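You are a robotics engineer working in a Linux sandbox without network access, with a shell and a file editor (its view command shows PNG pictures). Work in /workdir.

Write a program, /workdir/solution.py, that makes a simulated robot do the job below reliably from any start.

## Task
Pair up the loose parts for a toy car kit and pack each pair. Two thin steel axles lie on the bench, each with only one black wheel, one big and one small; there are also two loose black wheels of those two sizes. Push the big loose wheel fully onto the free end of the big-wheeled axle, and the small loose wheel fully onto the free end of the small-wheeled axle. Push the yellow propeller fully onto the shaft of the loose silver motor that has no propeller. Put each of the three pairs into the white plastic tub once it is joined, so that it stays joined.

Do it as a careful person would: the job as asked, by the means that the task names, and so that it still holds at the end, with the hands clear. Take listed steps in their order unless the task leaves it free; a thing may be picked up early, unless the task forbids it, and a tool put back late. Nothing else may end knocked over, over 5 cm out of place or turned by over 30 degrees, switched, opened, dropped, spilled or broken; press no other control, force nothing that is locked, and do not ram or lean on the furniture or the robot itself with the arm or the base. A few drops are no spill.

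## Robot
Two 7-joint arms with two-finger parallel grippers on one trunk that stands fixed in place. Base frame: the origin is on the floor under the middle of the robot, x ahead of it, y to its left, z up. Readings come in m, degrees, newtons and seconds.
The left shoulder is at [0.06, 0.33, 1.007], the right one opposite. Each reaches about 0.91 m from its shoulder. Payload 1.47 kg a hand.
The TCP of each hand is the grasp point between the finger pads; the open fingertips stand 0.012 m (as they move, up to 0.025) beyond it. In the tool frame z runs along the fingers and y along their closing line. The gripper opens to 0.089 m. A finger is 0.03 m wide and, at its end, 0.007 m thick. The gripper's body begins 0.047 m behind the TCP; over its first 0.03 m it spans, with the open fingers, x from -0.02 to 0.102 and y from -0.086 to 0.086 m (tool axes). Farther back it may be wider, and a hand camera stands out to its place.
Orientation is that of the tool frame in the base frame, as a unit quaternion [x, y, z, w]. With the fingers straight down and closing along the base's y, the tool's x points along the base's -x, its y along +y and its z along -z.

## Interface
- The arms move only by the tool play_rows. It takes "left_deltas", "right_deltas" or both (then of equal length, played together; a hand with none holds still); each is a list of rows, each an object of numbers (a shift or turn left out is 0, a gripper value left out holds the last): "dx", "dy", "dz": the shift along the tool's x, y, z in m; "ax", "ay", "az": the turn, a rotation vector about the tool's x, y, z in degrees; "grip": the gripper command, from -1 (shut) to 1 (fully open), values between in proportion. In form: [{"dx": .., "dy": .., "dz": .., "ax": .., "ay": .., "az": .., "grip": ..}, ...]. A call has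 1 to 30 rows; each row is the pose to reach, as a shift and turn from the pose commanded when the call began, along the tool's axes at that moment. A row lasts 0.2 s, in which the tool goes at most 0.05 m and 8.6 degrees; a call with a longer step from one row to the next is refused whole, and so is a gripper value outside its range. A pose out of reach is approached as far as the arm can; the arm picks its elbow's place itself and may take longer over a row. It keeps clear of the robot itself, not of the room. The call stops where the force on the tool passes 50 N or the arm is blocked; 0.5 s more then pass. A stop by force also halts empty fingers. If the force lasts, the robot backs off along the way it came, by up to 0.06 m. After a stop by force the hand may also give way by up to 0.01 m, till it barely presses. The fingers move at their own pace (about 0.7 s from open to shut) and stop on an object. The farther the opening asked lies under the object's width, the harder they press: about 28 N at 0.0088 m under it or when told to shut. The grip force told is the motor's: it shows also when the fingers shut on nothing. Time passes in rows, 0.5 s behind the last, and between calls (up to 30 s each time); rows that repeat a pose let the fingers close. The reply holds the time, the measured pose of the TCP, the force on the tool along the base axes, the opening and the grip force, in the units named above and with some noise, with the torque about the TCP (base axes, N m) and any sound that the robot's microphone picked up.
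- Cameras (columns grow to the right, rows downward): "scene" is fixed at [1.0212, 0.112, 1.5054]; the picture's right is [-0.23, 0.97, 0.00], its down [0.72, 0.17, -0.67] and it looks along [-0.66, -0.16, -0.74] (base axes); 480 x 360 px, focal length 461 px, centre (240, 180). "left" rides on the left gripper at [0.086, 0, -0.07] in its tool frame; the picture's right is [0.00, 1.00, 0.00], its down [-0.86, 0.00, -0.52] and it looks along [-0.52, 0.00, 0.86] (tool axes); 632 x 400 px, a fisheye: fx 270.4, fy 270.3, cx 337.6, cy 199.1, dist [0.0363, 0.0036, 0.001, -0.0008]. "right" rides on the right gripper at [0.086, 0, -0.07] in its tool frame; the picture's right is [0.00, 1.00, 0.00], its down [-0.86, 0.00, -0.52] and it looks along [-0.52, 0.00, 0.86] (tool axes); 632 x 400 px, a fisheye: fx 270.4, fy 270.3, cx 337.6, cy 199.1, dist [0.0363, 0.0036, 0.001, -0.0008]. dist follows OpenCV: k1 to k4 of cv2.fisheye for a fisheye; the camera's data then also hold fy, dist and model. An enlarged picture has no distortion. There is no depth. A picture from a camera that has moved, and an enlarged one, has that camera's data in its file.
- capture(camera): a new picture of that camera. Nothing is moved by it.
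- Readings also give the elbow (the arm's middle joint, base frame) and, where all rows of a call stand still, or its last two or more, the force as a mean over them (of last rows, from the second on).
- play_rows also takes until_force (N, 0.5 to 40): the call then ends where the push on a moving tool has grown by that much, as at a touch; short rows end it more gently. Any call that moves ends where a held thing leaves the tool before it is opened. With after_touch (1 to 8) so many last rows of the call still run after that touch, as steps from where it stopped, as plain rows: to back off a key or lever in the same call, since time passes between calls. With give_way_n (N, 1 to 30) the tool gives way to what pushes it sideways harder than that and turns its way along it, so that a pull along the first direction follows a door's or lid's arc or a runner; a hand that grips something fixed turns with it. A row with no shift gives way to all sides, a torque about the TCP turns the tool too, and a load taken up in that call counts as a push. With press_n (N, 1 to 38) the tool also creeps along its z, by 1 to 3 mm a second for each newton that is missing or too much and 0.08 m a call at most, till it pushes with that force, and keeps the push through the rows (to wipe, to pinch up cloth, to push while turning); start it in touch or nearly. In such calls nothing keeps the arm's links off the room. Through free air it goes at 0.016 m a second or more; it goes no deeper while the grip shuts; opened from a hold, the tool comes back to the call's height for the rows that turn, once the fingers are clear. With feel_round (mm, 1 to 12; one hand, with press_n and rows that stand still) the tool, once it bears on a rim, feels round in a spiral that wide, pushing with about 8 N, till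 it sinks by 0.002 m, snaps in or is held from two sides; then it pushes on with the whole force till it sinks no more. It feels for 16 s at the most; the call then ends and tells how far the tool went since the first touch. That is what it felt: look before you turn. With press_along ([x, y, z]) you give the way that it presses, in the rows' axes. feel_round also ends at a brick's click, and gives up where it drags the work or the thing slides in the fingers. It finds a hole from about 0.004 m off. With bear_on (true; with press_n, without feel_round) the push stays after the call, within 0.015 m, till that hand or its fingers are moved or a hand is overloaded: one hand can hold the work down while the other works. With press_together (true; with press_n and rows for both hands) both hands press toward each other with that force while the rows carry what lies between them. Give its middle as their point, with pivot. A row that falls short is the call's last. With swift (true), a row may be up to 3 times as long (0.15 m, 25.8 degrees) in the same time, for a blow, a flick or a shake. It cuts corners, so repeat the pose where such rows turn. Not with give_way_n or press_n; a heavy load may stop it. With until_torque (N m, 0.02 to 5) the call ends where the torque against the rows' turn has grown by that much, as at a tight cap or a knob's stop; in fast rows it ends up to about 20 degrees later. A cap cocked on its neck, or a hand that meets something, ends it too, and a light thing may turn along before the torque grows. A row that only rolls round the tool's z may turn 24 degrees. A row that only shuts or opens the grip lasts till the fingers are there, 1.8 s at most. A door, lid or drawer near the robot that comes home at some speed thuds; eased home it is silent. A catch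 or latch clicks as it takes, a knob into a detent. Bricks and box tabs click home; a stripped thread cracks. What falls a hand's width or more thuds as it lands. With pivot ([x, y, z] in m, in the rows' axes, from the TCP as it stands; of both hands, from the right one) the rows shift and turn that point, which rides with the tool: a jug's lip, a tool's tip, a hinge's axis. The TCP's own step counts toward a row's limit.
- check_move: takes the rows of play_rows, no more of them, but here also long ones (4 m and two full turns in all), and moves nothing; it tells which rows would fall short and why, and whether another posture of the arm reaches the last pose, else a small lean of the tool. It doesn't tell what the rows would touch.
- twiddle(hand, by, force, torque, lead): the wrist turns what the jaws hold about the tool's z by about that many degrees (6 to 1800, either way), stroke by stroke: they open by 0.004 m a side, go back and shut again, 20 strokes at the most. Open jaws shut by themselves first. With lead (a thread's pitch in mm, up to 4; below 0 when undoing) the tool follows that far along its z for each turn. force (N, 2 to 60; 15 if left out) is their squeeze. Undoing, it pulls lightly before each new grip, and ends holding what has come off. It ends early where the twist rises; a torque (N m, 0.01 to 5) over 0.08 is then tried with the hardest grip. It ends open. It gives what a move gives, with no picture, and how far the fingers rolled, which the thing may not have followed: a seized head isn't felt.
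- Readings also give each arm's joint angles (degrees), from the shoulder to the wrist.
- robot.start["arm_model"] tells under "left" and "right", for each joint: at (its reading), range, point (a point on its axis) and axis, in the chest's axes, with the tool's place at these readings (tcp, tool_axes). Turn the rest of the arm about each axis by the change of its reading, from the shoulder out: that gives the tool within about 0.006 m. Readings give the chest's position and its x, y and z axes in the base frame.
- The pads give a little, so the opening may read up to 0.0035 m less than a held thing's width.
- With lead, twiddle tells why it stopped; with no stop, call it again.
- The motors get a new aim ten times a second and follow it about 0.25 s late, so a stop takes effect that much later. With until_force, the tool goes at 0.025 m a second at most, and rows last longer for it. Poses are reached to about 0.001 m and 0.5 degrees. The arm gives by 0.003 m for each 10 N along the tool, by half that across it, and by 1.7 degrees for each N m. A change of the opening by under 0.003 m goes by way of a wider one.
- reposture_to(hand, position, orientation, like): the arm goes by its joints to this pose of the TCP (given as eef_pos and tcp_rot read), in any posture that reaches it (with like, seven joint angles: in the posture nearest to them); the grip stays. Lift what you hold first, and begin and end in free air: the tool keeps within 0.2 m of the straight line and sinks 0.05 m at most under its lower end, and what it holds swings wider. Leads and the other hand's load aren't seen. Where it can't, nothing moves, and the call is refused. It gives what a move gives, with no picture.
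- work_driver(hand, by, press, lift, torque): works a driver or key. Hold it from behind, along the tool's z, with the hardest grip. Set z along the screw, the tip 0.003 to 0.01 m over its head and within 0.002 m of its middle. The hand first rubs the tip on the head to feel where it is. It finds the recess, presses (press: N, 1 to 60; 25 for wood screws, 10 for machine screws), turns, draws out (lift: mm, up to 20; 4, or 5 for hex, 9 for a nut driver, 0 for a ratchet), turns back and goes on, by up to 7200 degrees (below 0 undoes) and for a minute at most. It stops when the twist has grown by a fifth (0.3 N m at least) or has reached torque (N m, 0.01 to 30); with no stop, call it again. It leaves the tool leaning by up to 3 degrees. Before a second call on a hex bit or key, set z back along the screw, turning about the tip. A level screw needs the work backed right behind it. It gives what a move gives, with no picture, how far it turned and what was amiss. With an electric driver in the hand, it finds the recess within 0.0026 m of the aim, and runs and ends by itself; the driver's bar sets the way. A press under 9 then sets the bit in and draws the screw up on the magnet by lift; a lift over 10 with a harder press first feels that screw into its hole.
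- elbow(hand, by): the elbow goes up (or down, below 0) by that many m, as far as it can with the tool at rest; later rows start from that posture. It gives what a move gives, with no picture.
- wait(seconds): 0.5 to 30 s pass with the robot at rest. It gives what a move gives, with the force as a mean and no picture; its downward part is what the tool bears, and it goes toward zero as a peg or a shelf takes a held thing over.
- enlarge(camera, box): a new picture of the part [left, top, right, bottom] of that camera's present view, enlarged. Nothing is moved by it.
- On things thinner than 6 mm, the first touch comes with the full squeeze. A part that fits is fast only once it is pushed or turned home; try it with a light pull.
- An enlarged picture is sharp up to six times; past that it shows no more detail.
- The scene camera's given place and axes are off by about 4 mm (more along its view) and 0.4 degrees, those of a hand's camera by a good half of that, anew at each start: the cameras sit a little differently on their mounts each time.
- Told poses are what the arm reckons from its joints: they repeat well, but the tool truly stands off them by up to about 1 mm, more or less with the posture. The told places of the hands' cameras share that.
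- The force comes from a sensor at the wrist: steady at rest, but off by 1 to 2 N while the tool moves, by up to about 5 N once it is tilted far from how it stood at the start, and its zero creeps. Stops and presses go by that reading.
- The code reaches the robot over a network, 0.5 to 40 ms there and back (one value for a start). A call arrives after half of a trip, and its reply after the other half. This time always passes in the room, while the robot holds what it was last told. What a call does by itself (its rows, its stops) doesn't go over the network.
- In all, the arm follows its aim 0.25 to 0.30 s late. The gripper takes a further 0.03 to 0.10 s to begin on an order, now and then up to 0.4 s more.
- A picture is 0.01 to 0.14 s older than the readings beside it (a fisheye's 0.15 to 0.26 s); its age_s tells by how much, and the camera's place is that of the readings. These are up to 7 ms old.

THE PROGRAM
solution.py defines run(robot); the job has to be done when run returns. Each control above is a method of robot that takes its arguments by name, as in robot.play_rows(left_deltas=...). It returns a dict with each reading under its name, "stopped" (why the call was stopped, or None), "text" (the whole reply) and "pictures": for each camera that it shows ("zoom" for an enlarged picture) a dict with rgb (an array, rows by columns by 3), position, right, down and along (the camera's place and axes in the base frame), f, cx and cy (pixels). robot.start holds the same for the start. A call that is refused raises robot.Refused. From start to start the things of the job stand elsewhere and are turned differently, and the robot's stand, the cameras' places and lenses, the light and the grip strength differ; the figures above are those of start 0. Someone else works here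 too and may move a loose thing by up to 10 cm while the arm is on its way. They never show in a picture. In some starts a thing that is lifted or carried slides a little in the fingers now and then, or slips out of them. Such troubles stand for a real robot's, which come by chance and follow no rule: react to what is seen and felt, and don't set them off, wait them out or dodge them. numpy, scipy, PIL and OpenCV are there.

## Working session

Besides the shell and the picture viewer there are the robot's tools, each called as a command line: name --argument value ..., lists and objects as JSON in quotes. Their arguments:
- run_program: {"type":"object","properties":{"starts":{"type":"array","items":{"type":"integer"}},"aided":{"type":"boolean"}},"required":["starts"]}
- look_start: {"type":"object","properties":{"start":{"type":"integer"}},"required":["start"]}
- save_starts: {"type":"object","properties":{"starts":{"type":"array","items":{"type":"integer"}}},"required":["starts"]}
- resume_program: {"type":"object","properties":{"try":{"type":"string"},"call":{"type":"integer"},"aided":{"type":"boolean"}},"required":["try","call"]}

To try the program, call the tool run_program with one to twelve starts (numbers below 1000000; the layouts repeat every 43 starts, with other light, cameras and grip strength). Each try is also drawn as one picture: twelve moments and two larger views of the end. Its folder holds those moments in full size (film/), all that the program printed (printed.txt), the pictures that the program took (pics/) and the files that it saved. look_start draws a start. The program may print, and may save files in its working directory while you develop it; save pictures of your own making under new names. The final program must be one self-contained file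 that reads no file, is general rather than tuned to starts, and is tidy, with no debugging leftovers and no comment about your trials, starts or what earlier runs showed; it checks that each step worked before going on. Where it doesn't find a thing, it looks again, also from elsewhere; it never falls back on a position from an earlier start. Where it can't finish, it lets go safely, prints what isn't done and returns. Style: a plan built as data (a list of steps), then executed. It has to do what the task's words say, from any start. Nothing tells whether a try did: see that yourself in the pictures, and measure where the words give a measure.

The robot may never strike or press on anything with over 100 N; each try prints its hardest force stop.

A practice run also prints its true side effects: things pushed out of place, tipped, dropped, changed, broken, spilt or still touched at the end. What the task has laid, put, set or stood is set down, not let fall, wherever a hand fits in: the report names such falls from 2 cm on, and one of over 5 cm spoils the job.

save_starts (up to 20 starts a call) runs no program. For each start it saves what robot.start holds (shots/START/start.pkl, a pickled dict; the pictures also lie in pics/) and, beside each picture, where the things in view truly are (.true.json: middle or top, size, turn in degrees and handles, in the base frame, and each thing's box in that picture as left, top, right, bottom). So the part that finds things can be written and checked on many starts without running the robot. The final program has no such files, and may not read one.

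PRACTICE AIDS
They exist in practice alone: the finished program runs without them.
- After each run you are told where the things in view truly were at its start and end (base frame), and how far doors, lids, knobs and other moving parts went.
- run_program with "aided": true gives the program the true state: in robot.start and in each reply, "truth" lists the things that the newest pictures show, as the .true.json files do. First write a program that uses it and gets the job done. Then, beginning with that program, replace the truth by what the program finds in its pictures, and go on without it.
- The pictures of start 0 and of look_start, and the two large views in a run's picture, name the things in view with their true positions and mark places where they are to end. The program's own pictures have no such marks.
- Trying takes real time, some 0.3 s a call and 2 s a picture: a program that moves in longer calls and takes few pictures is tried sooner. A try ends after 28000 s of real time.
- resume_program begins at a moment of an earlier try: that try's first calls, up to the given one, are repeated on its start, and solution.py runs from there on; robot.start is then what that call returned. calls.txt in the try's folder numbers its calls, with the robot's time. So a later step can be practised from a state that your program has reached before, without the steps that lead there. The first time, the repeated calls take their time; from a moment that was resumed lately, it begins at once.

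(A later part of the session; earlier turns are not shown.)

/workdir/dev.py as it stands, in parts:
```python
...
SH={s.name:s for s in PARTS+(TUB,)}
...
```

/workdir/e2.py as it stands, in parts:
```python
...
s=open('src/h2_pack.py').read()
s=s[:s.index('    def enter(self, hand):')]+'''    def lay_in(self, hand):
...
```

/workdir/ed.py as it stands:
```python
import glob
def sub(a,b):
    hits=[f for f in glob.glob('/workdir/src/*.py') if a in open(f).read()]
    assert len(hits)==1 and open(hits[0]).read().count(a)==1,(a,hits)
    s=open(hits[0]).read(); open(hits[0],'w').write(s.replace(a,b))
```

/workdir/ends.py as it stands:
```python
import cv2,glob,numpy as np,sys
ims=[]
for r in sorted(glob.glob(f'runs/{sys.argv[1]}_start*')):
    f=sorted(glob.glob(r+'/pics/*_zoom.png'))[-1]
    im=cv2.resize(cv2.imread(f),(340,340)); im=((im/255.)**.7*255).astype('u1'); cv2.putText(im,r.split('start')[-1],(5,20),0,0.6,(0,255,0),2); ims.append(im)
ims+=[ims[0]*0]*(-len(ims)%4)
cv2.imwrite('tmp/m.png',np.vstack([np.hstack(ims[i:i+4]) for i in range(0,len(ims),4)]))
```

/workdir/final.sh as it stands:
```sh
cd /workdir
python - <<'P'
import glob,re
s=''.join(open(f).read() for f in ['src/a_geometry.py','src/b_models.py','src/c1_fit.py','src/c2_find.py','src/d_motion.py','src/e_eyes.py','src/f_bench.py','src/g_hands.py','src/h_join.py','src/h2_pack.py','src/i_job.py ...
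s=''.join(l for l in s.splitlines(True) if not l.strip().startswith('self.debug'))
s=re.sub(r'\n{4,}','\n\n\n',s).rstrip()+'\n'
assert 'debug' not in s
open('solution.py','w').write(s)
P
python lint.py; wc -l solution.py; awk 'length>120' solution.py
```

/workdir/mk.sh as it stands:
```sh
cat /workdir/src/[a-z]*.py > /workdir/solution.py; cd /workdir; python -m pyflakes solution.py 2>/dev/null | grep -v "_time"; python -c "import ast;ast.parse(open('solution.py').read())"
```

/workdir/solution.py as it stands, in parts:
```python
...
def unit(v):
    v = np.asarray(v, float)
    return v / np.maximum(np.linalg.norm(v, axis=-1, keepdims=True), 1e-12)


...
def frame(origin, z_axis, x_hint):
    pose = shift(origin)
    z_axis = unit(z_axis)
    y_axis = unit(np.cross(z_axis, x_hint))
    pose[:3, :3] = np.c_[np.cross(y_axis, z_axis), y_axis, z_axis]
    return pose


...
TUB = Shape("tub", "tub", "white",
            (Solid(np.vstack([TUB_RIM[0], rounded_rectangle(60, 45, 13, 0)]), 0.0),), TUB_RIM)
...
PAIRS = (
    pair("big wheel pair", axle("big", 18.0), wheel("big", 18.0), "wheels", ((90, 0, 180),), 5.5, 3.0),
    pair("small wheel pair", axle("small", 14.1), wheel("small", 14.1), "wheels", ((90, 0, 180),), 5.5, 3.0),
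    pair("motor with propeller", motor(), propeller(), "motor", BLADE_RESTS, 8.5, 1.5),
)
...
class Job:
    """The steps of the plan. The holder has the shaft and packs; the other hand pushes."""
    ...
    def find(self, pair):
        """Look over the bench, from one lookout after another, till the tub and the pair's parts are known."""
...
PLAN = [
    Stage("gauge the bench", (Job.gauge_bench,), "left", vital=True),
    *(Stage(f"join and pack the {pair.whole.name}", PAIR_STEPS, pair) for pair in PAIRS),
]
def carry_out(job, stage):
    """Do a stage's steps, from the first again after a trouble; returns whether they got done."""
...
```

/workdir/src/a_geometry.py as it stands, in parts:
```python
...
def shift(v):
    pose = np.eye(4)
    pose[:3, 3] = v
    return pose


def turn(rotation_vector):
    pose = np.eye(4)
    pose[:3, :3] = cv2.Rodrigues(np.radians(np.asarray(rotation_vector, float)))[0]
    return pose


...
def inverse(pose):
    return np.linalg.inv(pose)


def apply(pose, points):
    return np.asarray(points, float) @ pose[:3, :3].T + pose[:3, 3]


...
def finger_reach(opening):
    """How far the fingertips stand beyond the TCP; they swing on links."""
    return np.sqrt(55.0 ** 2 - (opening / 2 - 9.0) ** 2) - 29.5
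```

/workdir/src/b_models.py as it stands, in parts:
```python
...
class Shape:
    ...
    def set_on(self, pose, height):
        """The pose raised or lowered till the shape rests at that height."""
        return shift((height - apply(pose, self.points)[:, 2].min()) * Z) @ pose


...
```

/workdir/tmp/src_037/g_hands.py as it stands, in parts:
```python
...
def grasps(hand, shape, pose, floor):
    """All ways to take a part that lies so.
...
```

View /workdir/tmp/m.png

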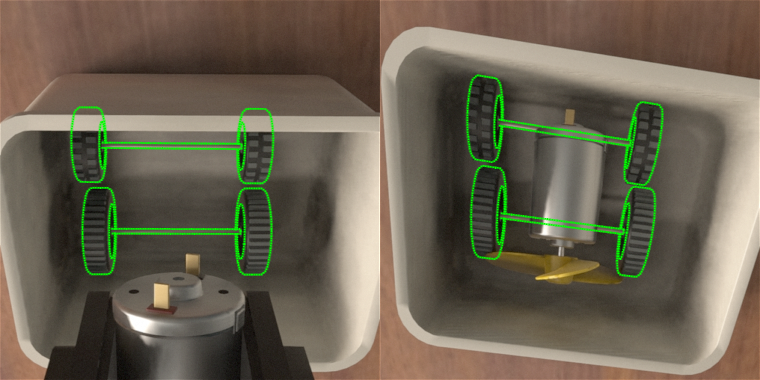

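```bash
cd /workdir && cat > tmp/r6.py <<'E'
from dev import *
W=SH['motor with propeller']
blades=np.vstack([s.points for s in W.solids[3:]])
for k in (0,16,22):
  print('k',k)
  for tilt,roll,_ in W.rests[::2]:
    pose=W.set_on(turn(tilt*Y)@turn(roll*Z),0)
    out=[]
    for g in grasps('right',W,pose@shift(-k*pose[2,2]*Z),0):
        if 'joining' not in g.purposes: continue
        P=apply(pose,blades); best=99
        for up in range(0,60,2):
            q=apply(inverse(shift(up*Z)@g.tool),P); tip=finger_reach(g.opening)
            d=np.c_[np.abs(q[:,0])-15,np.abs(np.abs(q[:,1])-g.opening/2-4)-4,q[:,2]-tip]
            dist=np.linalg.norm(np.maximum(d,0),axis=1)+np.minimum(d.max(1),0)
            best=min(best,dist.min())
        out.append(round(float(best),1))
    print(tilt,roll,out)
E
python - < tmp/r6.py
```

```text
k 0
67 0 [1.2, -1.3, 0.4, -2.7, -0.1]
69 30 [2.1, -0.6, 1.3, -0.7, 0.6]
79 60 [10.2, 9.4, 9.3, 8.3, 8.5]
70 90 [4.6, 1.3, 3.7, -0.0, 3.0]
k 16
67 0 [7.0, 3.4, 6.1, -0.1, 5.3]
69 30 [7.2, 3.3, 6.3, -0.0, 5.6]
79 60 [13.1, 11.9, 12.2, 10.6, 11.4]
70 90 [9.0, 5.6, 8.2, 1.7, 7.6]
k 22
67 0 [9.0, 5.4, 8.2, 1.5, 7.5]
69 30 [9.2, 5.1, 8.3, 1.3, 7.6]
79 60 [14.2, 12.5, 13.3, 10.9, 12.5]
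70 90 [10.7, 7.0, 9.9, 3.2, 9.2]
```

```bash
cd /workdir && cat > tmp/e.py <<'E'
from ed import sub
sub('''        holds, leans = [(pose[:3, 3], -pose[:3, 2])], (0, 8, -8, 15, -15)''',
'''        behind_blades = apply(pose, -22 * pose[2, 2] * Z)   # they lean back as the nose rises
        holds, leans = [(behind_blades, -pose[:3, 2])], (0, 8, -8, 15, -15)''')
E
python - < tmp/e.py && sh mk.sh && cat >> solution.py <<'E'

def run(robot):
    job = Job(robot)
    job.bench.height = 790
    carry_out(job, PLAN[0])
    job.find(PAIRS[2])
    for p, a, b in ((PAIRS[0], (677, -219, 800), (681, -185, 800)), (PAIRS[1], (713, -221, 796), (717, -187, 796))):
        d = unit(np.subtract(b, a))
        job.packer.contents[p.whole] = inverse(job.bench.places[TUB]) @ frame(b - 63.5 * d, d, Z)
    print(carry_out(job, PLAN[3]))
E
```

```text
(no output)
```

resume_program --try "045_start662910" --call 420

```text
start 662910: the program ran to its end; ended at 698 s after 60 calls; force stops 0; side effects: none; picture: runs/048_start662910/film.png
truly, at the start (base frame, m): big wheel set middle [0.648, 0.1, 0.798], turned -90.0 degrees; tub for flat batteries middle [0.693, -0.225, 0.815], turned -97.0 degrees; small wheel set middle [0.697, -0.1, 0.794], turned -90.0 degrees; can motor middle [0.687, 0.22, 0.794], turned -90.0 degrees; big pull-off wheel middle [0.59, -0.02, 0.785], turned -90.0 degrees
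truly, at the end (base frame, m): big wheel set middle [0.669, -0.219, 0.8], turned -7.0 degrees; tub for flat batteries middle [0.693, -0.225, 0.815], turned -97.0 degrees; small wheel set middle [0.701, -0.221, 0.796], turned -7.0 degrees; can motor middle [0.71, -0.23, 0.808], turned 81.0 degrees; yellow propeller middle [0.688, -0.233, 0.823], turned -24.0 degrees; big pull-off wheel middle [0.674, -0.185, 0.8], turned -8.0 degrees; small pull-off wheel middle [0.706, -0.187, 0.796], turned 173.0 degrees
truly, parts that move: front car wheels turns from 0 (shut) to 360 (open) degrees: -0.1 at the start, -0.1 to -0.1 on the way, -0.1 at the end; rear car wheels turns from 0 (shut) to 360 (open) degrees: -0.1 at the start, -0.1 to -0.1 on the way, -0.1 at the end; pink car propeller turns from 0 (shut) to 360 (open) degrees: -0 at the start, -0 to -0 on the way, -0 at the end; battery test key slides from 0 (shut) to 3 (open) mm: -0 at the start, -0 to -0 on the way, -0 at the end; kitchen scale tare button slides from 0 (shut) to 2 (open) mm: -0 at the start, -0 to -0 on the way, -0 at the end; red switch rocker turns from -12 (shut) to 12 (open) degrees: -12 at the start, -12 to -12 on the way, -12 at the end
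True
```

```bash
cd /workdir && sh final.sh; cut -c1-200 runs/048_start662910/log.txt | tail -9; grep -c -i "debug\|harness" solution.py
```

```text
unused landing {'pose'}
unused set_down {'pose'}
unused top []
unused attrs set()
1665 solution.py
[656] middle [620.   0.   0.]
[660]  see d003 [684. -81.] [('motor with propeller', array([684.9, -78.7, 797.3]), array([-0.66,  0.67,  0.34]))] [0.55] [('motor wit', 1302, 0.92), ('big loose', 588, 0.72)]
[671] take right motor with propeller  None w 27.1 bench 779.9 (0, array([ 0.7 , -0.71]), array([-7.38,  0.  ,  8.43]))
[676]  tub d004 True [ 693.14 -225.34  780.35] 82.9 [0.82]
[676]  survey d005 | [0.8] n1 [ 6.61 16.76 20.87] | [0.66] n1 [  8.73 -19.97  18.18]
[690] pack  ('plan z', np.float64(833.2), 'stop z', np.float64(834.4), 'spare', 0.0, 'lean', 10, 'in tub', array([ 8.12, -0.15, 48.29]))
[694]  tub d006 True [ 693.81 -225.13  780.16] 82.8 [0.77]
[694]  yellow 803.25
[694]  survey d007 | [0.71] n1 [ 5.72 24.81 20.17] | [0.35] n9 [ 5.69 -7.4  10.86]
0
```

run_program --starts '[64500,140914,217328,293743,370158,446574,522987,599404,675818,752234,828647,905061]'

```text
start 64500: the program ran to its end; ended at 473 s after 302 calls; force stops 0; side effects: none; picture: runs/049_start64500/film.png
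truly, at the start (base frame, m): big wheel set middle [0.598, 0.1, 0.798], turned -90.0 degrees; tub for flat batteries middle [0.543, -0.204, 0.815], turned 92.0 degrees; small wheel set middle [0.647, -0.1, 0.794], turned -90.0 degrees; can motor middle [0.637, 0.22, 0.794], turned -90.0 degrees; small pull-off wheel middle [0.54, 0.2, 0.785], turned -90.0 degrees; big pull-off wheel middle [0.54, -0.02, 0.785], turned -90.0 degrees; yellow propeller middle [0.682, 0.005, 0.785], turned -90.0 degrees
truly, at the end (base frame, m): big wheel set middle [0.564, -0.197, 0.8], turned 2.0 degrees; tub for flat batteries middle [0.543, -0.205, 0.815], turned 92.0 degrees; small wheel set middle [0.525, -0.198, 0.796], turned 3.0 degrees; can motor middle [0.537, -0.196, 0.809], turned -89.0 degrees; yellow propeller middle [0.511, -0.191, 0.813], turned -80.0 degrees; small pull-off wheel middle [0.523, -0.164, 0.796], turned 3.0 degrees; big pull-off wheel middle [0.562, -0.163, 0.8], turned 2.0 degrees; kitchen scale tare button middle [0.779, -0.29, 0.799], slid to -0.0 (shut 0.0, open 0.002); battery clip middle [0.803, 0.399, 0.806], turned -139.0 degrees
truly, parts that move: red switch rocker turns from -12 (shut) to 12 (open) degrees: -12 at the start, -12 to -12 on the way, -12 at the end; front car wheels turns from 0 (shut) to 360 (open) degrees: -0.1 at the start, -0.1 to -0.1 on the way, -0.1 at the end; rear car wheels turns from 0 (shut) to 360 (open) degrees: -0.1 at the start, -0.1 to -0.1 on the way, -0.1 at the end; pink car propeller turns from 0 (shut) to 360 (open) degrees: -0 at the start, -0 to -0 on the way, -0 at the end; battery test key slides from 0 (shut) to 3 (open) mm: -0 at the start, -0 to -0 on the way, -0 at the end; tester needle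 turns from 0 (shut) to 80 (open) degrees: 0 at the start, 0 to 0 on the way, 0 at the end; kitchen scale tare button slides from 0 (shut) to 2 (open) mm: -0 at the start, -0 to -0 on the way, -0 at the end; wired switch rocker turns from -12 (shut) to 12 (open) degrees: -12 at the start, -12 to -12 on the way, -12 at the end
join and pack the motor with propeller: the motor is no longer where it was
All three pairs are joined and lie in the tub.

start 140914: the program ran to its end; ended at 375 s after 243 calls; force stops 0; side effects: none; picture: runs/049_start140914/film.png
truly, at the start (base frame, m): big wheel set middle [0.648, 0.15, 0.798], turned -90.0 degrees; tub for flat batteries middle [0.723, -0.225, 0.815], turned 76.0 degrees; small wheel set middle [0.697, -0.05, 0.794], turned -90.0 degrees; can motor middle [0.687, 0.27, 0.794], turned -90.0 degrees; small pull-off wheel middle [0.59, 0.25, 0.785], turned -90.0 degrees; big pull-off wheel middle [0.59, 0.03, 0.785], turned -90.0 degrees
truly, at the end (base frame, m): big wheel set middle [0.7, -0.217, 0.8], turned -13.0 degrees; tub for flat batteries middle [0.723, -0.226, 0.815], turned 76.0 degrees; small wheel set middle [0.739, -0.228, 0.796], turned -27.0 degrees; can motor middle [0.717, -0.222, 0.81], turned -116.0 degrees; yellow propeller middle [0.697, -0.21, 0.822], turned -161.0 degrees; big pull-off wheel middle [0.708, -0.183, 0.8], turned -14.0 degrees; small pull-off wheel middle [0.754, -0.197, 0.796], turned -27.0 degrees
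truly, parts that move: front car wheels turns from 0 (shut) to 360 (open) degrees: -0.1 at the start, -0.1 to -0.1 on the way, -0.1 at the end; rear car wheels turns from 0 (shut) to 360 (open) degrees: -0.1 at the start, -0.1 to -0.1 on the way, -0.1 at the end; pink car propeller turns from 0 (shut) to 360 (open) degrees: -0 at the start, -0 to -0 on the way, -0 at the end; battery test key slides from 0 (shut) to 3 (open) mm: -0 at the start, -0 to -0 on the way, -0 at the end; kitchen scale tare button slides from 0 (shut) to 2 (open) mm: -0 at the start, -0 to -0 on the way, -0 at the end; red switch rocker turns from -12 (shut) to 12 (open) degrees: -12 at the start, -12 to -12 on the way, -12 at the end; wired switch rocker turns from -12 (shut) to 12 (open) degrees: -12 at the start, -12 to -12 on the way, -12 at the end
All three pairs are joined and lie in the tub.

start 217328: the program ran to its end; ended at 385 s after 248 calls; force stops 0; side effects: none; picture: runs/049_start217328/film.png
truly, at the start (base frame, m): big wheel set middle [0.548, 0.1, 0.798], turned -90.0 degrees; tub for flat batteries middle [0.605, -0.296, 0.815], turned 111.0 degrees; small wheel set middle [0.598, -0.1, 0.794], turned -90.0 degrees; can motor middle [0.587, 0.22, 0.794], turned -90.0 degrees; big pull-off wheel middle [0.49, -0.02, 0.785], turned -90.0 degrees; small pull-off wheel middle [0.49, 0.2, 0.785], turned -90.0 degrees; yellow propeller middle [0.632, 0.005, 0.785], turned -90.0 degrees; kitchen scale tare button middle [0.729, -0.29, 0.799], slid to -0.0 (shut 0.0, open 0.002)
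truly, at the end (base frame, m): big wheel set middle [0.621, -0.284, 0.8], turned 21.0 degrees; tub for flat batteries middle [0.605, -0.296, 0.815], turned 111.0 degrees; small wheel set middle [0.593, -0.301, 0.796], turned 20.0 degrees; can motor middle [0.61, -0.284, 0.814], turned -67.0 degrees; yellow propeller middle [0.585, -0.291, 0.811], turned -68.0 degrees; small pull-off wheel middle [0.581, -0.269, 0.796], turned 20.0 degrees; big pull-off wheel middle [0.608, -0.252, 0.8], turned 21.0 degrees; kitchen scale tare button middle [0.729, -0.29, 0.799], slid to -0.0 (shut 0.0, open 0.002); front car wheels middle [0.754, 0.387, 0.794], turned to -0.1 degrees (shut 0.0, open 360.0); fan car middle [0.774, 0.367, 0.82], turned -139.0 degrees; rear car wheels middle [0.784, 0.361, 0.798], turned to -0.1 degrees (shut 0.0, open 360.0); pink car propeller middle [0.81, 0.341, 0.831], turned to -0.0 degrees (shut 0.0, open 360.0)
truly, parts that move: kitchen scale tare button slides from 0 (shut) to 2 (open) mm: -0 at the start, -0 to -0 on the way, -0 at the end; battery test key slides from 0 (shut) to 3 (open) mm: -0 at the start, -0 to -0 on the way, -0 at the end; pink car propeller turns from 0 (shut) to 360 (open) degrees: -0 at the start, -0 to -0 on the way, -0 at the end; front car wheels turns from 0 (shut) to 360 (open) degrees: -0.1 at the start, -0.1 to -0.1 on the way, -0.1 at the end; rear car wheels turns from 0 (shut) to 360 (open) degrees: -0.1 at the start, -0.1 to -0.1 on the way, -0.1 at the end; red switch rocker turns from -12 (shut) to 12 (open) degrees: -12 at the start, -12 to -12 on the way, -12 at the end; tester needle turns from 0 (shut) to 80 (open) degrees: 0 at the start, 0 to 0 on the way, 0 at the end; wired switch rocker turns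 from -12 (shut) to 12 (open) degrees: -12 at the start, -12 to -12 on the way, -12 at the end
All three pairs are joined and lie in the tub.

start 293743: the program ran to its end; ended at 358 s after 229 calls; force stops 0; side effects: none; picture: runs/049_start293743/film.png
truly, at the start (base frame, m): big wheel set middle [0.548, 0.05, 0.798], turned -90.0 degrees; tub for flat batteries middle [0.611, -0.305, 0.815], turned 99.0 degrees; small wheel set middle [0.597, -0.15, 0.794], turned -90.0 degrees; can motor middle [0.587, 0.17, 0.794], turned -90.0 degrees; big pull-off wheel middle [0.49, -0.07, 0.785], turned -90.0 degrees; small pull-off wheel middle [0.49, 0.15, 0.785], turned -90.0 degrees
truly, at the end (base frame, m): big wheel set middle [0.633, -0.296, 0.8], turned 9.0 degrees; tub for flat batteries middle [0.611, -0.305, 0.815], turned 99.0 degrees; small wheel set middle [0.593, -0.303, 0.796], turned 11.0 degrees; can motor middle [0.607, -0.297, 0.809], turned -84.0 degrees; yellow propeller middle [0.581, -0.294, 0.811], turned -76.0 degrees; small pull-off wheel middle [0.586, -0.269, 0.796], turned 11.0 degrees; big pull-off wheel middle [0.628, -0.262, 0.8], turned 9.0 degrees; kitchen scale tare button middle [0.729, -0.34, 0.799], slid to -0.0 (shut 0.0, open 0.002); battery clip middle [0.753, 0.349, 0.806], turned -139.0 degrees; front car wheels middle [0.754, 0.337, 0.794], turned to -0.1 degrees (shut 0.0, open 360.0); fan car middle [0.774, 0.317, 0.82], turned -139.0 degrees; wired rocker switch middle [0.777, 0.418, 0.787], turned -151.0 degrees; rear car wheels middle [0.784, 0.31, 0.798], turned to -0.1 degrees (shut 0.0, open 360.0)
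truly, parts that move: pink car propeller turns from 0 (shut) to 360 (open) degrees: -0 at the start, -0 to -0 on the way, -0 at the end; front car wheels turns from 0 (shut) to 360 (open) degrees: -0.1 at the start, -0.1 to -0.1 on the way, -0.1 at the end; rear car wheels turns from 0 (shut) to 360 (open) degrees: -0.1 at the start, -0.1 to -0.1 on the way, -0.1 at the end; red switch rocker turns from -12 (shut) to 12 (open) degrees: -12 at the start, -12 to -12 on the way, -12 at the end; battery test key slides from 0 (shut) to 3 (open) mm: -0 at the start, -0 to -0 on the way, -0 at the end; tester needle turns from 0 (shut) to 80 (open) degrees: 0 at the start, 0 to 0 on the way, 0 at the end; kitchen scale tare button slides from 0 (shut) to 2 (open) mm: -0 at the start, -0 to -0 on the way, -0 at the end; wired switch rocker turns from -12 (shut) to 12 (open) degrees: -12 at the start, -12 to -12 on the way, -12 at the end
All three pairs are joined and lie in the tub.

start 370158: the program ran to its end; ended at 440 s after 300 calls; force stops 0; side effects: none; picture: runs/049_start370158/film.png
truly, at the start (base frame, m): big wheel set middle [0.648, 0.15, 0.798], turned -90.0 degrees; tub for flat batteries middle [0.608, -0.182, 0.815], turned 144.0 degrees; small wheel set middle [0.697, -0.05, 0.794], turned -90.0 degrees; can motor middle [0.687, 0.27, 0.794], turned -90.0 degrees; big pull-off wheel middle [0.59, 0.03, 0.785], turned -90.0 degrees; small pull-off wheel middle [0.59, 0.25, 0.785], turned -90.0 degrees
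truly, at the end (base frame, m): big wheel set middle [0.619, -0.159, 0.8], turned 54.0 degrees; tub for flat batteries middle [0.608, -0.182, 0.815], turned 144.0 degrees; small wheel set middle [0.596, -0.19, 0.796], turned 55.0 degrees; can motor middle [0.602, -0.179, 0.809], turned -37.0 degrees; yellow propeller middle [0.588, -0.199, 0.819], turned -105.0 degrees; small pull-off wheel middle [0.567, -0.17, 0.796], turned 55.0 degrees; big pull-off wheel middle [0.591, -0.139, 0.8], turned 54.0 degrees
truly, parts that move: red switch rocker turns from -12 (shut) to 12 (open) degrees: -12 at the start, -12 to -12 on the way, -12 at the end; front car wheels turns from 0 (shut) to 360 (open) degrees: -0.1 at the start, -0.1 to -0.1 on the way, -0.1 at the end; rear car wheels turns from 0 (shut) to 360 (open) degrees: -0.1 at the start, -0.1 to -0.1 on the way, -0.1 at the end; pink car propeller turns from 0 (shut) to 360 (open) degrees: -0 at the start, -0 to -0 on the way, -0 at the end; battery test key slides from 0 (shut) to 3 (open) mm: -0 at the start, -0 to -0 on the way, -0 at the end; kitchen scale tare button slides from 0 (shut) to 2 (open) mm: -0 at the start, -0 to -0 on the way, -0 at the end; wired switch rocker turns from -12 (shut) to 12 (open) degrees: -12 at the start, -12 to -12 on the way, -12 at the end; tester needle turns from 0 (shut) to 80 (open) degrees: 0 at the start, 0 to 0 on the way, 0 at the end
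join and pack the motor with propeller: the motor is no longer where it was
All three pairs are joined and lie in the tub.

start 446574: the program ran to its end; ended at 406 s after 256 calls; force stops 0; side effects: none; picture: runs/049_start446574/film.png
truly, at the start (base frame, m): big wheel set middle [0.598, 0.05, 0.798], turned -90.0 degrees; tub for flat batteries middle [0.659, -0.322, 0.815], turned -6.0 degrees; small wheel set middle [0.647, -0.15, 0.794], turned -90.0 degrees; can motor middle [0.637, 0.17, 0.794], turned -90.0 degrees; small pull-off wheel middle [0.54, 0.15, 0.785], turned -90.0 degrees; big pull-off wheel middle [0.54, -0.07, 0.785], turned -90.0 degrees
truly, at the end (base frame, m): big wheel set middle [0.658, -0.303, 0.8], turned 84.0 degrees; tub for flat batteries middle [0.66, -0.322, 0.815], turned -6.0 degrees; small wheel set middle [0.652, -0.342, 0.796], turned 86.0 degrees; can motor middle [0.654, -0.329, 0.808], turned -8.0 degrees; small pull-off wheel middle [0.618, -0.34, 0.796], turned 86.0 degrees; big pull-off wheel middle [0.624, -0.299, 0.8], turned 84.0 degrees; yellow propeller middle [0.653, -0.353, 0.819], turned -93.0 degrees; kitchen scale tare button middle [0.779, -0.34, 0.799], slid to -0.0 (shut 0.0, open 0.002); battery clip middle [0.803, 0.349, 0.806], turned -139.0 degrees
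truly, parts that move: red switch rocker turns from -12 (shut) to 12 (open) degrees: -12 at the start, -12 to -12 on the way, -12 at the end; front car wheels turns from 0 (shut) to 360 (open) degrees: -0.1 at the start, -0.1 to -0.1 on the way, -0.1 at the end; rear car wheels turns from 0 (shut) to 360 (open) degrees: -0.1 at the start, -0.1 to -0.1 on the way, -0.1 at the end; pink car propeller turns from 0 (shut) to 360 (open) degrees: -0 at the start, -0 to -0 on the way, -0 at the end; battery test key slides from 0 (shut) to 3 (open) mm: -0 at the start, -0 to -0 on the way, -0 at the end; kitchen scale tare button slides from 0 (shut) to 2 (open) mm: -0 at the start, -0 to -0 on the way, -0 at the end; tester needle turns from 0 (shut) to 80 (open) degrees: 0 at the start, 0 to 0 on the way, 0 at the end; wired switch rocker turns from -12 (shut) to 12 (open) degrees: -12 at the start, -12 to -12 on the way, -12 at the end
All three pairs are joined and lie in the tub.

start 522987: the program ran to its end; ended at 768 s after 512 calls; force stops 0; side effects: none; picture: runs/049_start522987/film.png
truly, at the start (base frame, m): big wheel set middle [0.598, 0.1, 0.798], turned -90.0 degrees; tub for flat batteries middle [0.597, -0.253, 0.815], turned -164.0 degrees; small wheel set middle [0.647, -0.1, 0.794], turned -90.0 degrees; can motor middle [0.637, 0.22, 0.794], turned -90.0 degrees; small pull-off wheel middle [0.54, 0.2, 0.785], turned -90.0 degrees; big pull-off wheel middle [0.54, -0.02, 0.785], turned -90.0 degrees
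truly, at the end (base frame, m): big wheel set middle [0.594, -0.234, 0.8], turned -85.0 degrees; tub for flat batteries middle [0.597, -0.253, 0.815], turned -164.0 degrees; small wheel set middle [0.611, -0.274, 0.796], turned -75.0 degrees; can motor middle [0.604, -0.253, 0.808], turned -166.0 degrees; yellow propeller middle [0.592, -0.23, 0.816], turned 31.0 degrees; big pull-off wheel middle [0.628, -0.231, 0.8], turned 95.0 degrees; small pull-off wheel middle [0.645, -0.266, 0.796], turned -75.0 degrees; kitchen scale tare button middle [0.779, -0.29, 0.799], slid to -0.0 (shut 0.0, open 0.002); battery clip middle [0.803, 0.399, 0.806], turned -139.0 degrees
truly, parts that move: red switch rocker turns from -12 (shut) to 12 (open) degrees: -12 at the start, -12 to -12 on the way, -12 at the end; front car wheels turns from 0 (shut) to 360 (open) degrees: -0.1 at the start, -0.1 to -0.1 on the way, -0.1 at the end; rear car wheels turns from 0 (shut) to 360 (open) degrees: -0.1 at the start, -0.1 to -0.1 on the way, -0.1 at the end; pink car propeller turns from 0 (shut) to 360 (open) degrees: -0 at the start, -0 to -0 on the way, -0 at the end; battery test key slides from 0 (shut) to 3 (open) mm: -0 at the start, -0 to -0 on the way, -0 at the end; tester needle turns from 0 (shut) to 80 (open) degrees: 0 at the start, 0 to 0 on the way, 0 at the end; kitchen scale tare button slides from 0 (shut) to 2 (open) mm: -0 at the start, -0 to -0 on the way, -0 at the end; wired switch rocker turns from -12 (shut) to 12 (open) degrees: -12 at the start, -12 to -12 on the way, -12 at the end
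join and pack the motor with propeller: the motor is no longer where it was
join and pack the motor with propeller: the motor is not held properly
join and pack the motor with propeller: stopped in row 12 (left hand): the held thing left the tool; the commanded pose is now the measured one
join and pack the motor with propeller: a pose is out of the left arm's reach
join and pack the motor with propeller: stopped in row 11 (left hand): the held thing left the tool; the commanded pose is now the measured one
All three pairs are joined and lie in the tub.

start 599404: the program ran to its end; ended at 386 s after 252 calls; force stops 0; side effects: none; picture: runs/049_start599404/film.png
truly, at the start (base frame, m): big wheel set middle [0.598, 0.15, 0.798], turned -90.0 degrees; tub for flat batteries middle [0.61, -0.213, 0.815], turned -95.0 degrees; small wheel set middle [0.647, -0.05, 0.794], turned -90.0 degrees; can motor middle [0.637, 0.27, 0.794], turned -90.0 degrees; small pull-off wheel middle [0.54, 0.25, 0.785], turned -90.0 degrees; big pull-off wheel middle [0.54, 0.03, 0.785], turned -90.0 degrees
truly, at the end (base frame, m): big wheel set middle [0.596, -0.209, 0.8], turned -14.0 degrees; tub for flat batteries middle [0.61, -0.213, 0.815], turned -95.0 degrees; small wheel set middle [0.628, -0.215, 0.796], turned -14.0 degrees; can motor middle [0.618, -0.212, 0.812], turned -93.0 degrees; yellow propeller middle [0.593, -0.205, 0.811], turned -45.0 degrees; big pull-off wheel middle [0.604, -0.175, 0.8], turned 166.0 degrees; small pull-off wheel middle [0.636, -0.181, 0.796], turned -14.0 degrees
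truly, parts that move: front car wheels turns from 0 (shut) to 360 (open) degrees: -0.1 at the start, -0.1 to -0.1 on the way, -0.1 at the end; rear car wheels turns from 0 (shut) to 360 (open) degrees: -0.1 at the start, -0.1 to -0.1 on the way, -0.1 at the end; pink car propeller turns from 0 (shut) to 360 (open) degrees: -0 at the start, -0 to -0 on the way, -0 at the end; battery test key slides from 0 (shut) to 3 (open) mm: -0 at the start, -0 to -0 on the way, -0 at the end; tester needle turns from 0 (shut) to 80 (open) degrees: 0 at the start, 0 to 0 on the way, 0 at the end; red switch rocker turns from -12 (shut) to 12 (open) degrees: -12 at the start, -12 to -12 on the way, -12 at the end; kitchen scale tare button slides from 0 (shut) to 2 (open) mm: -0 at the start, -0 to -0 on the way, -0 at the end; wired switch rocker turns from -12 (shut) to 12 (open) degrees: -12 at the start, -12 to -12 on the way, -12 at the end
All three pairs are joined and lie in the tub.

start 675818: the program ran to its end; ended at 461 s after 297 calls; force stops 0; side effects: none; picture: runs/049_start675818/film.png
truly, at the start (base frame, m): big wheel set middle [0.548, 0.1, 0.798], turned -90.0 degrees; tub for flat batteries middle [0.481, -0.245, 0.815], turned -156.0 degrees; small wheel set middle [0.597, -0.1, 0.794], turned -90.0 degrees; can motor middle [0.587, 0.22, 0.794], turned -90.0 degrees; big pull-off wheel middle [0.49, -0.02, 0.785], turned -90.0 degrees; small pull-off wheel middle [0.49, 0.2, 0.785], turned -90.0 degrees; yellow propeller middle [0.632, 0.005, 0.785], turned -90.0 degrees
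truly, at the end (base frame, m): big wheel set middle [0.476, -0.224, 0.8], turned -58.0 degrees; tub for flat batteries middle [0.481, -0.244, 0.815], turned -155.0 degrees; small wheel set middle [0.498, -0.268, 0.796], turned -65.0 degrees; can motor middle [0.482, -0.24, 0.807], turned -158.0 degrees; yellow propeller middle [0.479, -0.217, 0.82], turned -137.0 degrees; small pull-off wheel middle [0.529, -0.253, 0.796], turned -65.0 degrees; big pull-off wheel middle [0.505, -0.206, 0.8], turned -58.0 degrees; kitchen scale tare button middle [0.729, -0.29, 0.799], slid to -0.0 (shut 0.0, open 0.002); front car wheels middle [0.754, 0.387, 0.794], turned to -0.1 degrees (shut 0.0, open 360.0); fan car middle [0.774, 0.367, 0.82], turned -139.0 degrees; rear car wheels middle [0.784, 0.36, 0.798], turned to -0.1 degrees (shut 0.0, open 360.0); pink car propeller middle [0.81, 0.341, 0.831], turned to -0.0 degrees (shut 0.0, open 360.0)
truly, parts that move: red switch rocker turns from -12 (shut) to 12 (open) degrees: -12 at the start, -12 to -12 on the way, -12 at the end; battery test key slides from 0 (shut) to 3 (open) mm: -0 at the start, -0 to -0 on the way, -0 at the end; pink car propeller turns from 0 (shut) to 360 (open) degrees: -0 at the start, -0 to -0 on the way, -0 at the end; front car wheels turns from 0 (shut) to 360 (open) degrees: -0.1 at the start, -0.1 to -0.1 on the way, -0.1 at the end; rear car wheels turns from 0 (shut) to 360 (open) degrees: -0.1 at the start, -0.1 to -0.1 on the way, -0.1 at the end; tester needle turns from 0 (shut) to 80 (open) degrees: 0 at the start, 0 to 0 on the way, 0 at the end; kitchen scale tare button slides from 0 (shut) to 2 (open) mm: -0 at the start, -0 to -0 on the way, -0 at the end; wired switch rocker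 turns from -12 (shut) to 12 (open) degrees: -12 at the start, -12 to -12 on the way, -12 at the end
join and pack the motor with propeller: stopped in row 13 (right hand): the held thing left the tool; the commanded pose is now the measured one
All three pairs are joined and lie in the tub.

start 752234: the program ran to its end; ended at 421 s after 267 calls; force stops 0; side effects: none; picture: runs/049_start752234/film.png
truly, at the start (base frame, m): big wheel set middle [0.548, 0.1, 0.798], turned -90.0 degrees; tub for flat batteries middle [0.582, -0.264, 0.815], turned 163.0 degrees; small wheel set middle [0.597, -0.1, 0.794], turned -90.0 degrees; can motor middle [0.587, 0.22, 0.794], turned -90.0 degrees; small pull-off wheel middle [0.49, 0.2, 0.785], turned -90.0 degrees; big pull-off wheel middle [0.49, -0.02, 0.785], turned -90.0 degrees
truly, at the end (base frame, m): big wheel set middle [0.583, -0.242, 0.8], turned 73.0 degrees; tub for flat batteries middle [0.582, -0.264, 0.815], turned 163.0 degrees; small wheel set middle [0.573, -0.274, 0.796], turned 74.0 degrees; can motor middle [0.574, -0.264, 0.81], turned -23.0 degrees; yellow propeller middle [0.561, -0.287, 0.811], turned -9.0 degrees; small pull-off wheel middle [0.54, -0.265, 0.796], turned 74.0 degrees; big pull-off wheel middle [0.55, -0.231, 0.8], turned 73.0 degrees; kitchen scale tare button middle [0.729, -0.29, 0.799], slid to -0.0 (shut 0.0, open 0.002); battery clip middle [0.753, 0.399, 0.806], turned -139.0 degrees; front car wheels middle [0.754, 0.387, 0.794], turned to -0.1 degrees (shut 0.0, open 360.0); fan car middle [0.774, 0.367, 0.82], turned -139.0 degrees; rear car wheels middle [0.784, 0.36, 0.798], turned to -0.1 degrees (shut 0.0, open 360.0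); pink car propeller middle [0.81, 0.341, 0.831], turned to -0.0 degrees (shut 0.0, open 360.0)
truly, parts that move: red switch rocker turns from -12 (shut) to 12 (open) degrees: -12 at the start, -12 to -12 on the way, -12 at the end; front car wheels turns from 0 (shut) to 360 (open) degrees: -0.1 at the start, -0.1 to -0.1 on the way, -0.1 at the end; pink car propeller turns from 0 (shut) to 360 (open) degrees: -0 at the start, -0 to -0 on the way, -0 at the end; rear car wheels turns from 0 (shut) to 360 (open) degrees: -0.1 at the start, -0.1 to -0.1 on the way, -0.1 at the end; battery test key slides from 0 (shut) to 3 (open) mm: -0 at the start, -0 to -0 on the way, -0 at the end; tester needle turns from 0 (shut) to 80 (open) degrees: 0 at the start, 0 to 0 on the way, 0 at the end; kitchen scale tare button slides from 0 (shut) to 2 (open) mm: -0 at the start, -0 to -0 on the way, -0 at the end; wired switch rocker turns from -12 (shut) to 12 (open) degrees: -12 at the start, -12 to -12 on the way, -12 at the end
join and pack the motor with propeller: stopped in row 9 (left hand): the held thing left the tool; the commanded pose is now the measured one
All three pairs are joined and lie in the tub.

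start 828647: the program ran to its end; ended at 420 s after 259 calls; force stops 0; side effects: none; picture: runs/049_start828647/film.png
truly, at the start (base frame, m): big wheel set middle [0.598, 0.15, 0.798], turned -90.0 degrees; tub for flat batteries middle [0.598, -0.219, 0.815], turned 75.0 degrees; small wheel set middle [0.647, -0.05, 0.794], turned -90.0 degrees; can motor middle [0.637, 0.27, 0.794], turned -90.0 degrees; small pull-off wheel middle [0.54, 0.25, 0.785], turned -90.0 degrees; big pull-off wheel middle [0.54, 0.03, 0.785], turned -90.0 degrees
truly, at the end (base frame, m): big wheel set middle [0.582, -0.215, 0.8], turned -8.0 degrees; tub for flat batteries middle [0.598, -0.219, 0.815], turned 75.0 degrees; small wheel set middle [0.619, -0.22, 0.796], turned -16.0 degrees; can motor middle [0.599, -0.214, 0.812], turned -109.0 degrees; yellow propeller middle [0.576, -0.201, 0.811], turned -107.0 degrees; big pull-off wheel middle [0.587, -0.181, 0.8], turned -9.0 degrees; small pull-off wheel middle [0.628, -0.187, 0.796], turned -16.0 degrees
truly, parts that move: red switch rocker turns from -12 (shut) to 12 (open) degrees: -12 at the start, -12 to -12 on the way, -12 at the end; front car wheels turns from 0 (shut) to 360 (open) degrees: -0.1 at the start, -0.1 to -0.1 on the way, -0.1 at the end; pink car propeller turns from 0 (shut) to 360 (open) degrees: -0 at the start, -0 to -0 on the way, -0 at the end; rear car wheels turns from 0 (shut) to 360 (open) degrees: -0.1 at the start, -0.1 to -0.1 on the way, -0.1 at the end; battery test key slides from 0 (shut) to 3 (open) mm: -0 at the start, -0 to -0 on the way, -0 at the end; tester needle turns from 0 (shut) to 80 (open) degrees: 0 at the start, 0 to 0 on the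 way, 0 at the end; kitchen scale tare button slides from 0 (shut) to 2 (open) mm: -0 at the start, -0 to -0 on the way, -0 at the end; wired switch rocker turns from -12 (shut) to 12 (open) degrees: -12 at the start, -12 to -12 on the way, -12 at the end
All three pairs are joined and lie in the tub.

start 905061: the program ran to its end; ended at 418 s after 266 calls; force stops 0; side effects: none; picture: runs/049_start905061/film.png
truly, at the start (base frame, m): big wheel set middle [0.598, 0.15, 0.798], turned -90.0 degrees; tub for flat batteries middle [0.598, -0.221, 0.815], turned 33.0 degrees; small wheel set middle [0.647, -0.05, 0.794], turned -90.0 degrees; can motor middle [0.637, 0.27, 0.794], turned -90.0 degrees; small pull-off wheel middle [0.54, 0.25, 0.785], turned -90.0 degrees; big pull-off wheel middle [0.54, 0.03, 0.785], turned -90.0 degrees
truly, at the end (base frame, m): big wheel set middle [0.591, -0.201, 0.8], turned -50.0 degrees; tub for flat batteries middle [0.598, -0.221, 0.815], turned 33.0 degrees; small wheel set middle [0.61, -0.245, 0.796], turned 120.0 degrees; can motor middle [0.599, -0.216, 0.807], turned -152.0 degrees; small pull-off wheel middle [0.58, -0.262, 0.796], turned -60.0 degrees; yellow propeller middle [0.593, -0.194, 0.82], turned -130.0 degrees; big pull-off wheel middle [0.618, -0.179, 0.8], turned 131.0 degrees
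truly, parts that move: front car wheels turns from 0 (shut) to 360 (open) degrees: -0.1 at the start, -0.1 to -0.1 on the way, -0.1 at the end; rear car wheels turns from 0 (shut) to 360 (open) degrees: -0.1 at the start, -0.1 to -0.1 on the way, -0.1 at the end; pink car propeller turns from 0 (shut) to 360 (open) degrees: -0 at the start, -0 to -0 on the way, -0 at the end; battery test key slides from 0 (shut) to 3 (open) mm: -0 at the start, -0 to -0 on the way, -0 at the end; tester needle turns from 0 (shut) to 80 (open) degrees: 0 at the start, 0 to 0 on the way, 0 at the end; red switch rocker turns from -12 (shut) to 12 (open) degrees: -12 at the start, -12 to -12 on the way, -12 at the end; kitchen scale tare button slides from 0 (shut) to 2 (open) mm: -0 at the start, -0 to -0 on the way, -0 at the end; wired switch rocker turns from -12 (shut) to 12 (open) degrees: -12 at the start, -12 to -12 on the way, -12 at the end
All three pairs are joined and lie in the tub.
```

```bash
cd /workdir && cp solution.py tmp/solution_049.py && cat > tmp/v5.py <<'E'
import numpy as np
D={64500:((543,-205,92),(564,-197,800),(562,-163,800),(525,-198,796),(523,-164,796),(537,-196,809),(511,-191,813)),
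140914:((723,-226,76),(700,-217,800),(708,-183,800),(739,-228,796),(754,-197,796),(717,-222,810),(697,-210,822)),
217328:((605,-296,111),(621,-284,800),(608,-252,800),(593,-301,796),(581,-269,796),(610,-284,814),(585,-291,811)),
293743:((611,-305,99),(633,-296,800),(628,-262,800),(593,-303,796),(586,-269,796),(607,-297,809),(581,-294,811)),
370158:((608,-182,144),(619,-159,800),(591,-139,800),(596,-190,796),(567,-170,796),(602,-179,809),(588,-199,819)),
446574:((660,-322,-6),(658,-303,800),(624,-299,800),(652,-342,796),(618,-340,796),(654,-329,808),(653,-353,819)),
522987:((597,-253,-164),(594,-234,800),(628,-231,800),(611,-274,796),(645,-266,796),(604,-253,808),(592,-230,816)),
599404:((610,-213,-95),(596,-209,800),(604,-175,800),(628,-215,796),(636,-181,796),(618,-212,812),(593,-205,811)),
675818:((481,-244,-155),(476,-224,800),(505,-206,800),(498,-268,796),(529,-253,796),(482,-240,807),(479,-217,820)),
752234:((582,-264,163),(583,-242,800),(550,-231,800),(573,-274,796),(540,-265,796),(574,-264,810),(561,-287,811)),
828647:((598,-219,75),(582,-215,800),(587,-181,800),(619,-220,796),(628,-187,796),(599,-214,812),(576,-201,811)),
905061:((598,-221,33),(591,-201,800),(618,-179,800),(610,-245,796),(580,-262,796),(599,-216,807),(593,-194,820))}
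E
tail -4 tmp/v4.py >> tmp/v5.py; python tmp/v5.py; python ends.py 049
```

```text
64500 [34.1 34.1 26.8] [42. 31.] 813.0
140914 [34.9 34.4 26.2] [38. 29.] 822.0
217328 [34.5 34.2 26.1] [40. 19.] 814.0
293743 [34.4 34.7 26.2] [40. 28.] 811.0
370158 [34.4 35.2 26.4] [40. 26.] 819.0
446574 [34.2 34.1 26.4] [40. 32.] 819.0
522987 [34.1 34.9 27.1] [43. 26.] 816.0
599404 [34.9 34.9 26. ] [37. 23.] 812.0
675818 [34.1 34.4 26.6] [40. 29.] 820.0
752234 [34.8 34.2 26.4] [40. 28.] 811.0
828647 [34.4 34.2 26.4] [39. 26.] 812.0
905061 [34.8 34.5 26.2] [40. 27.] 820.0
```

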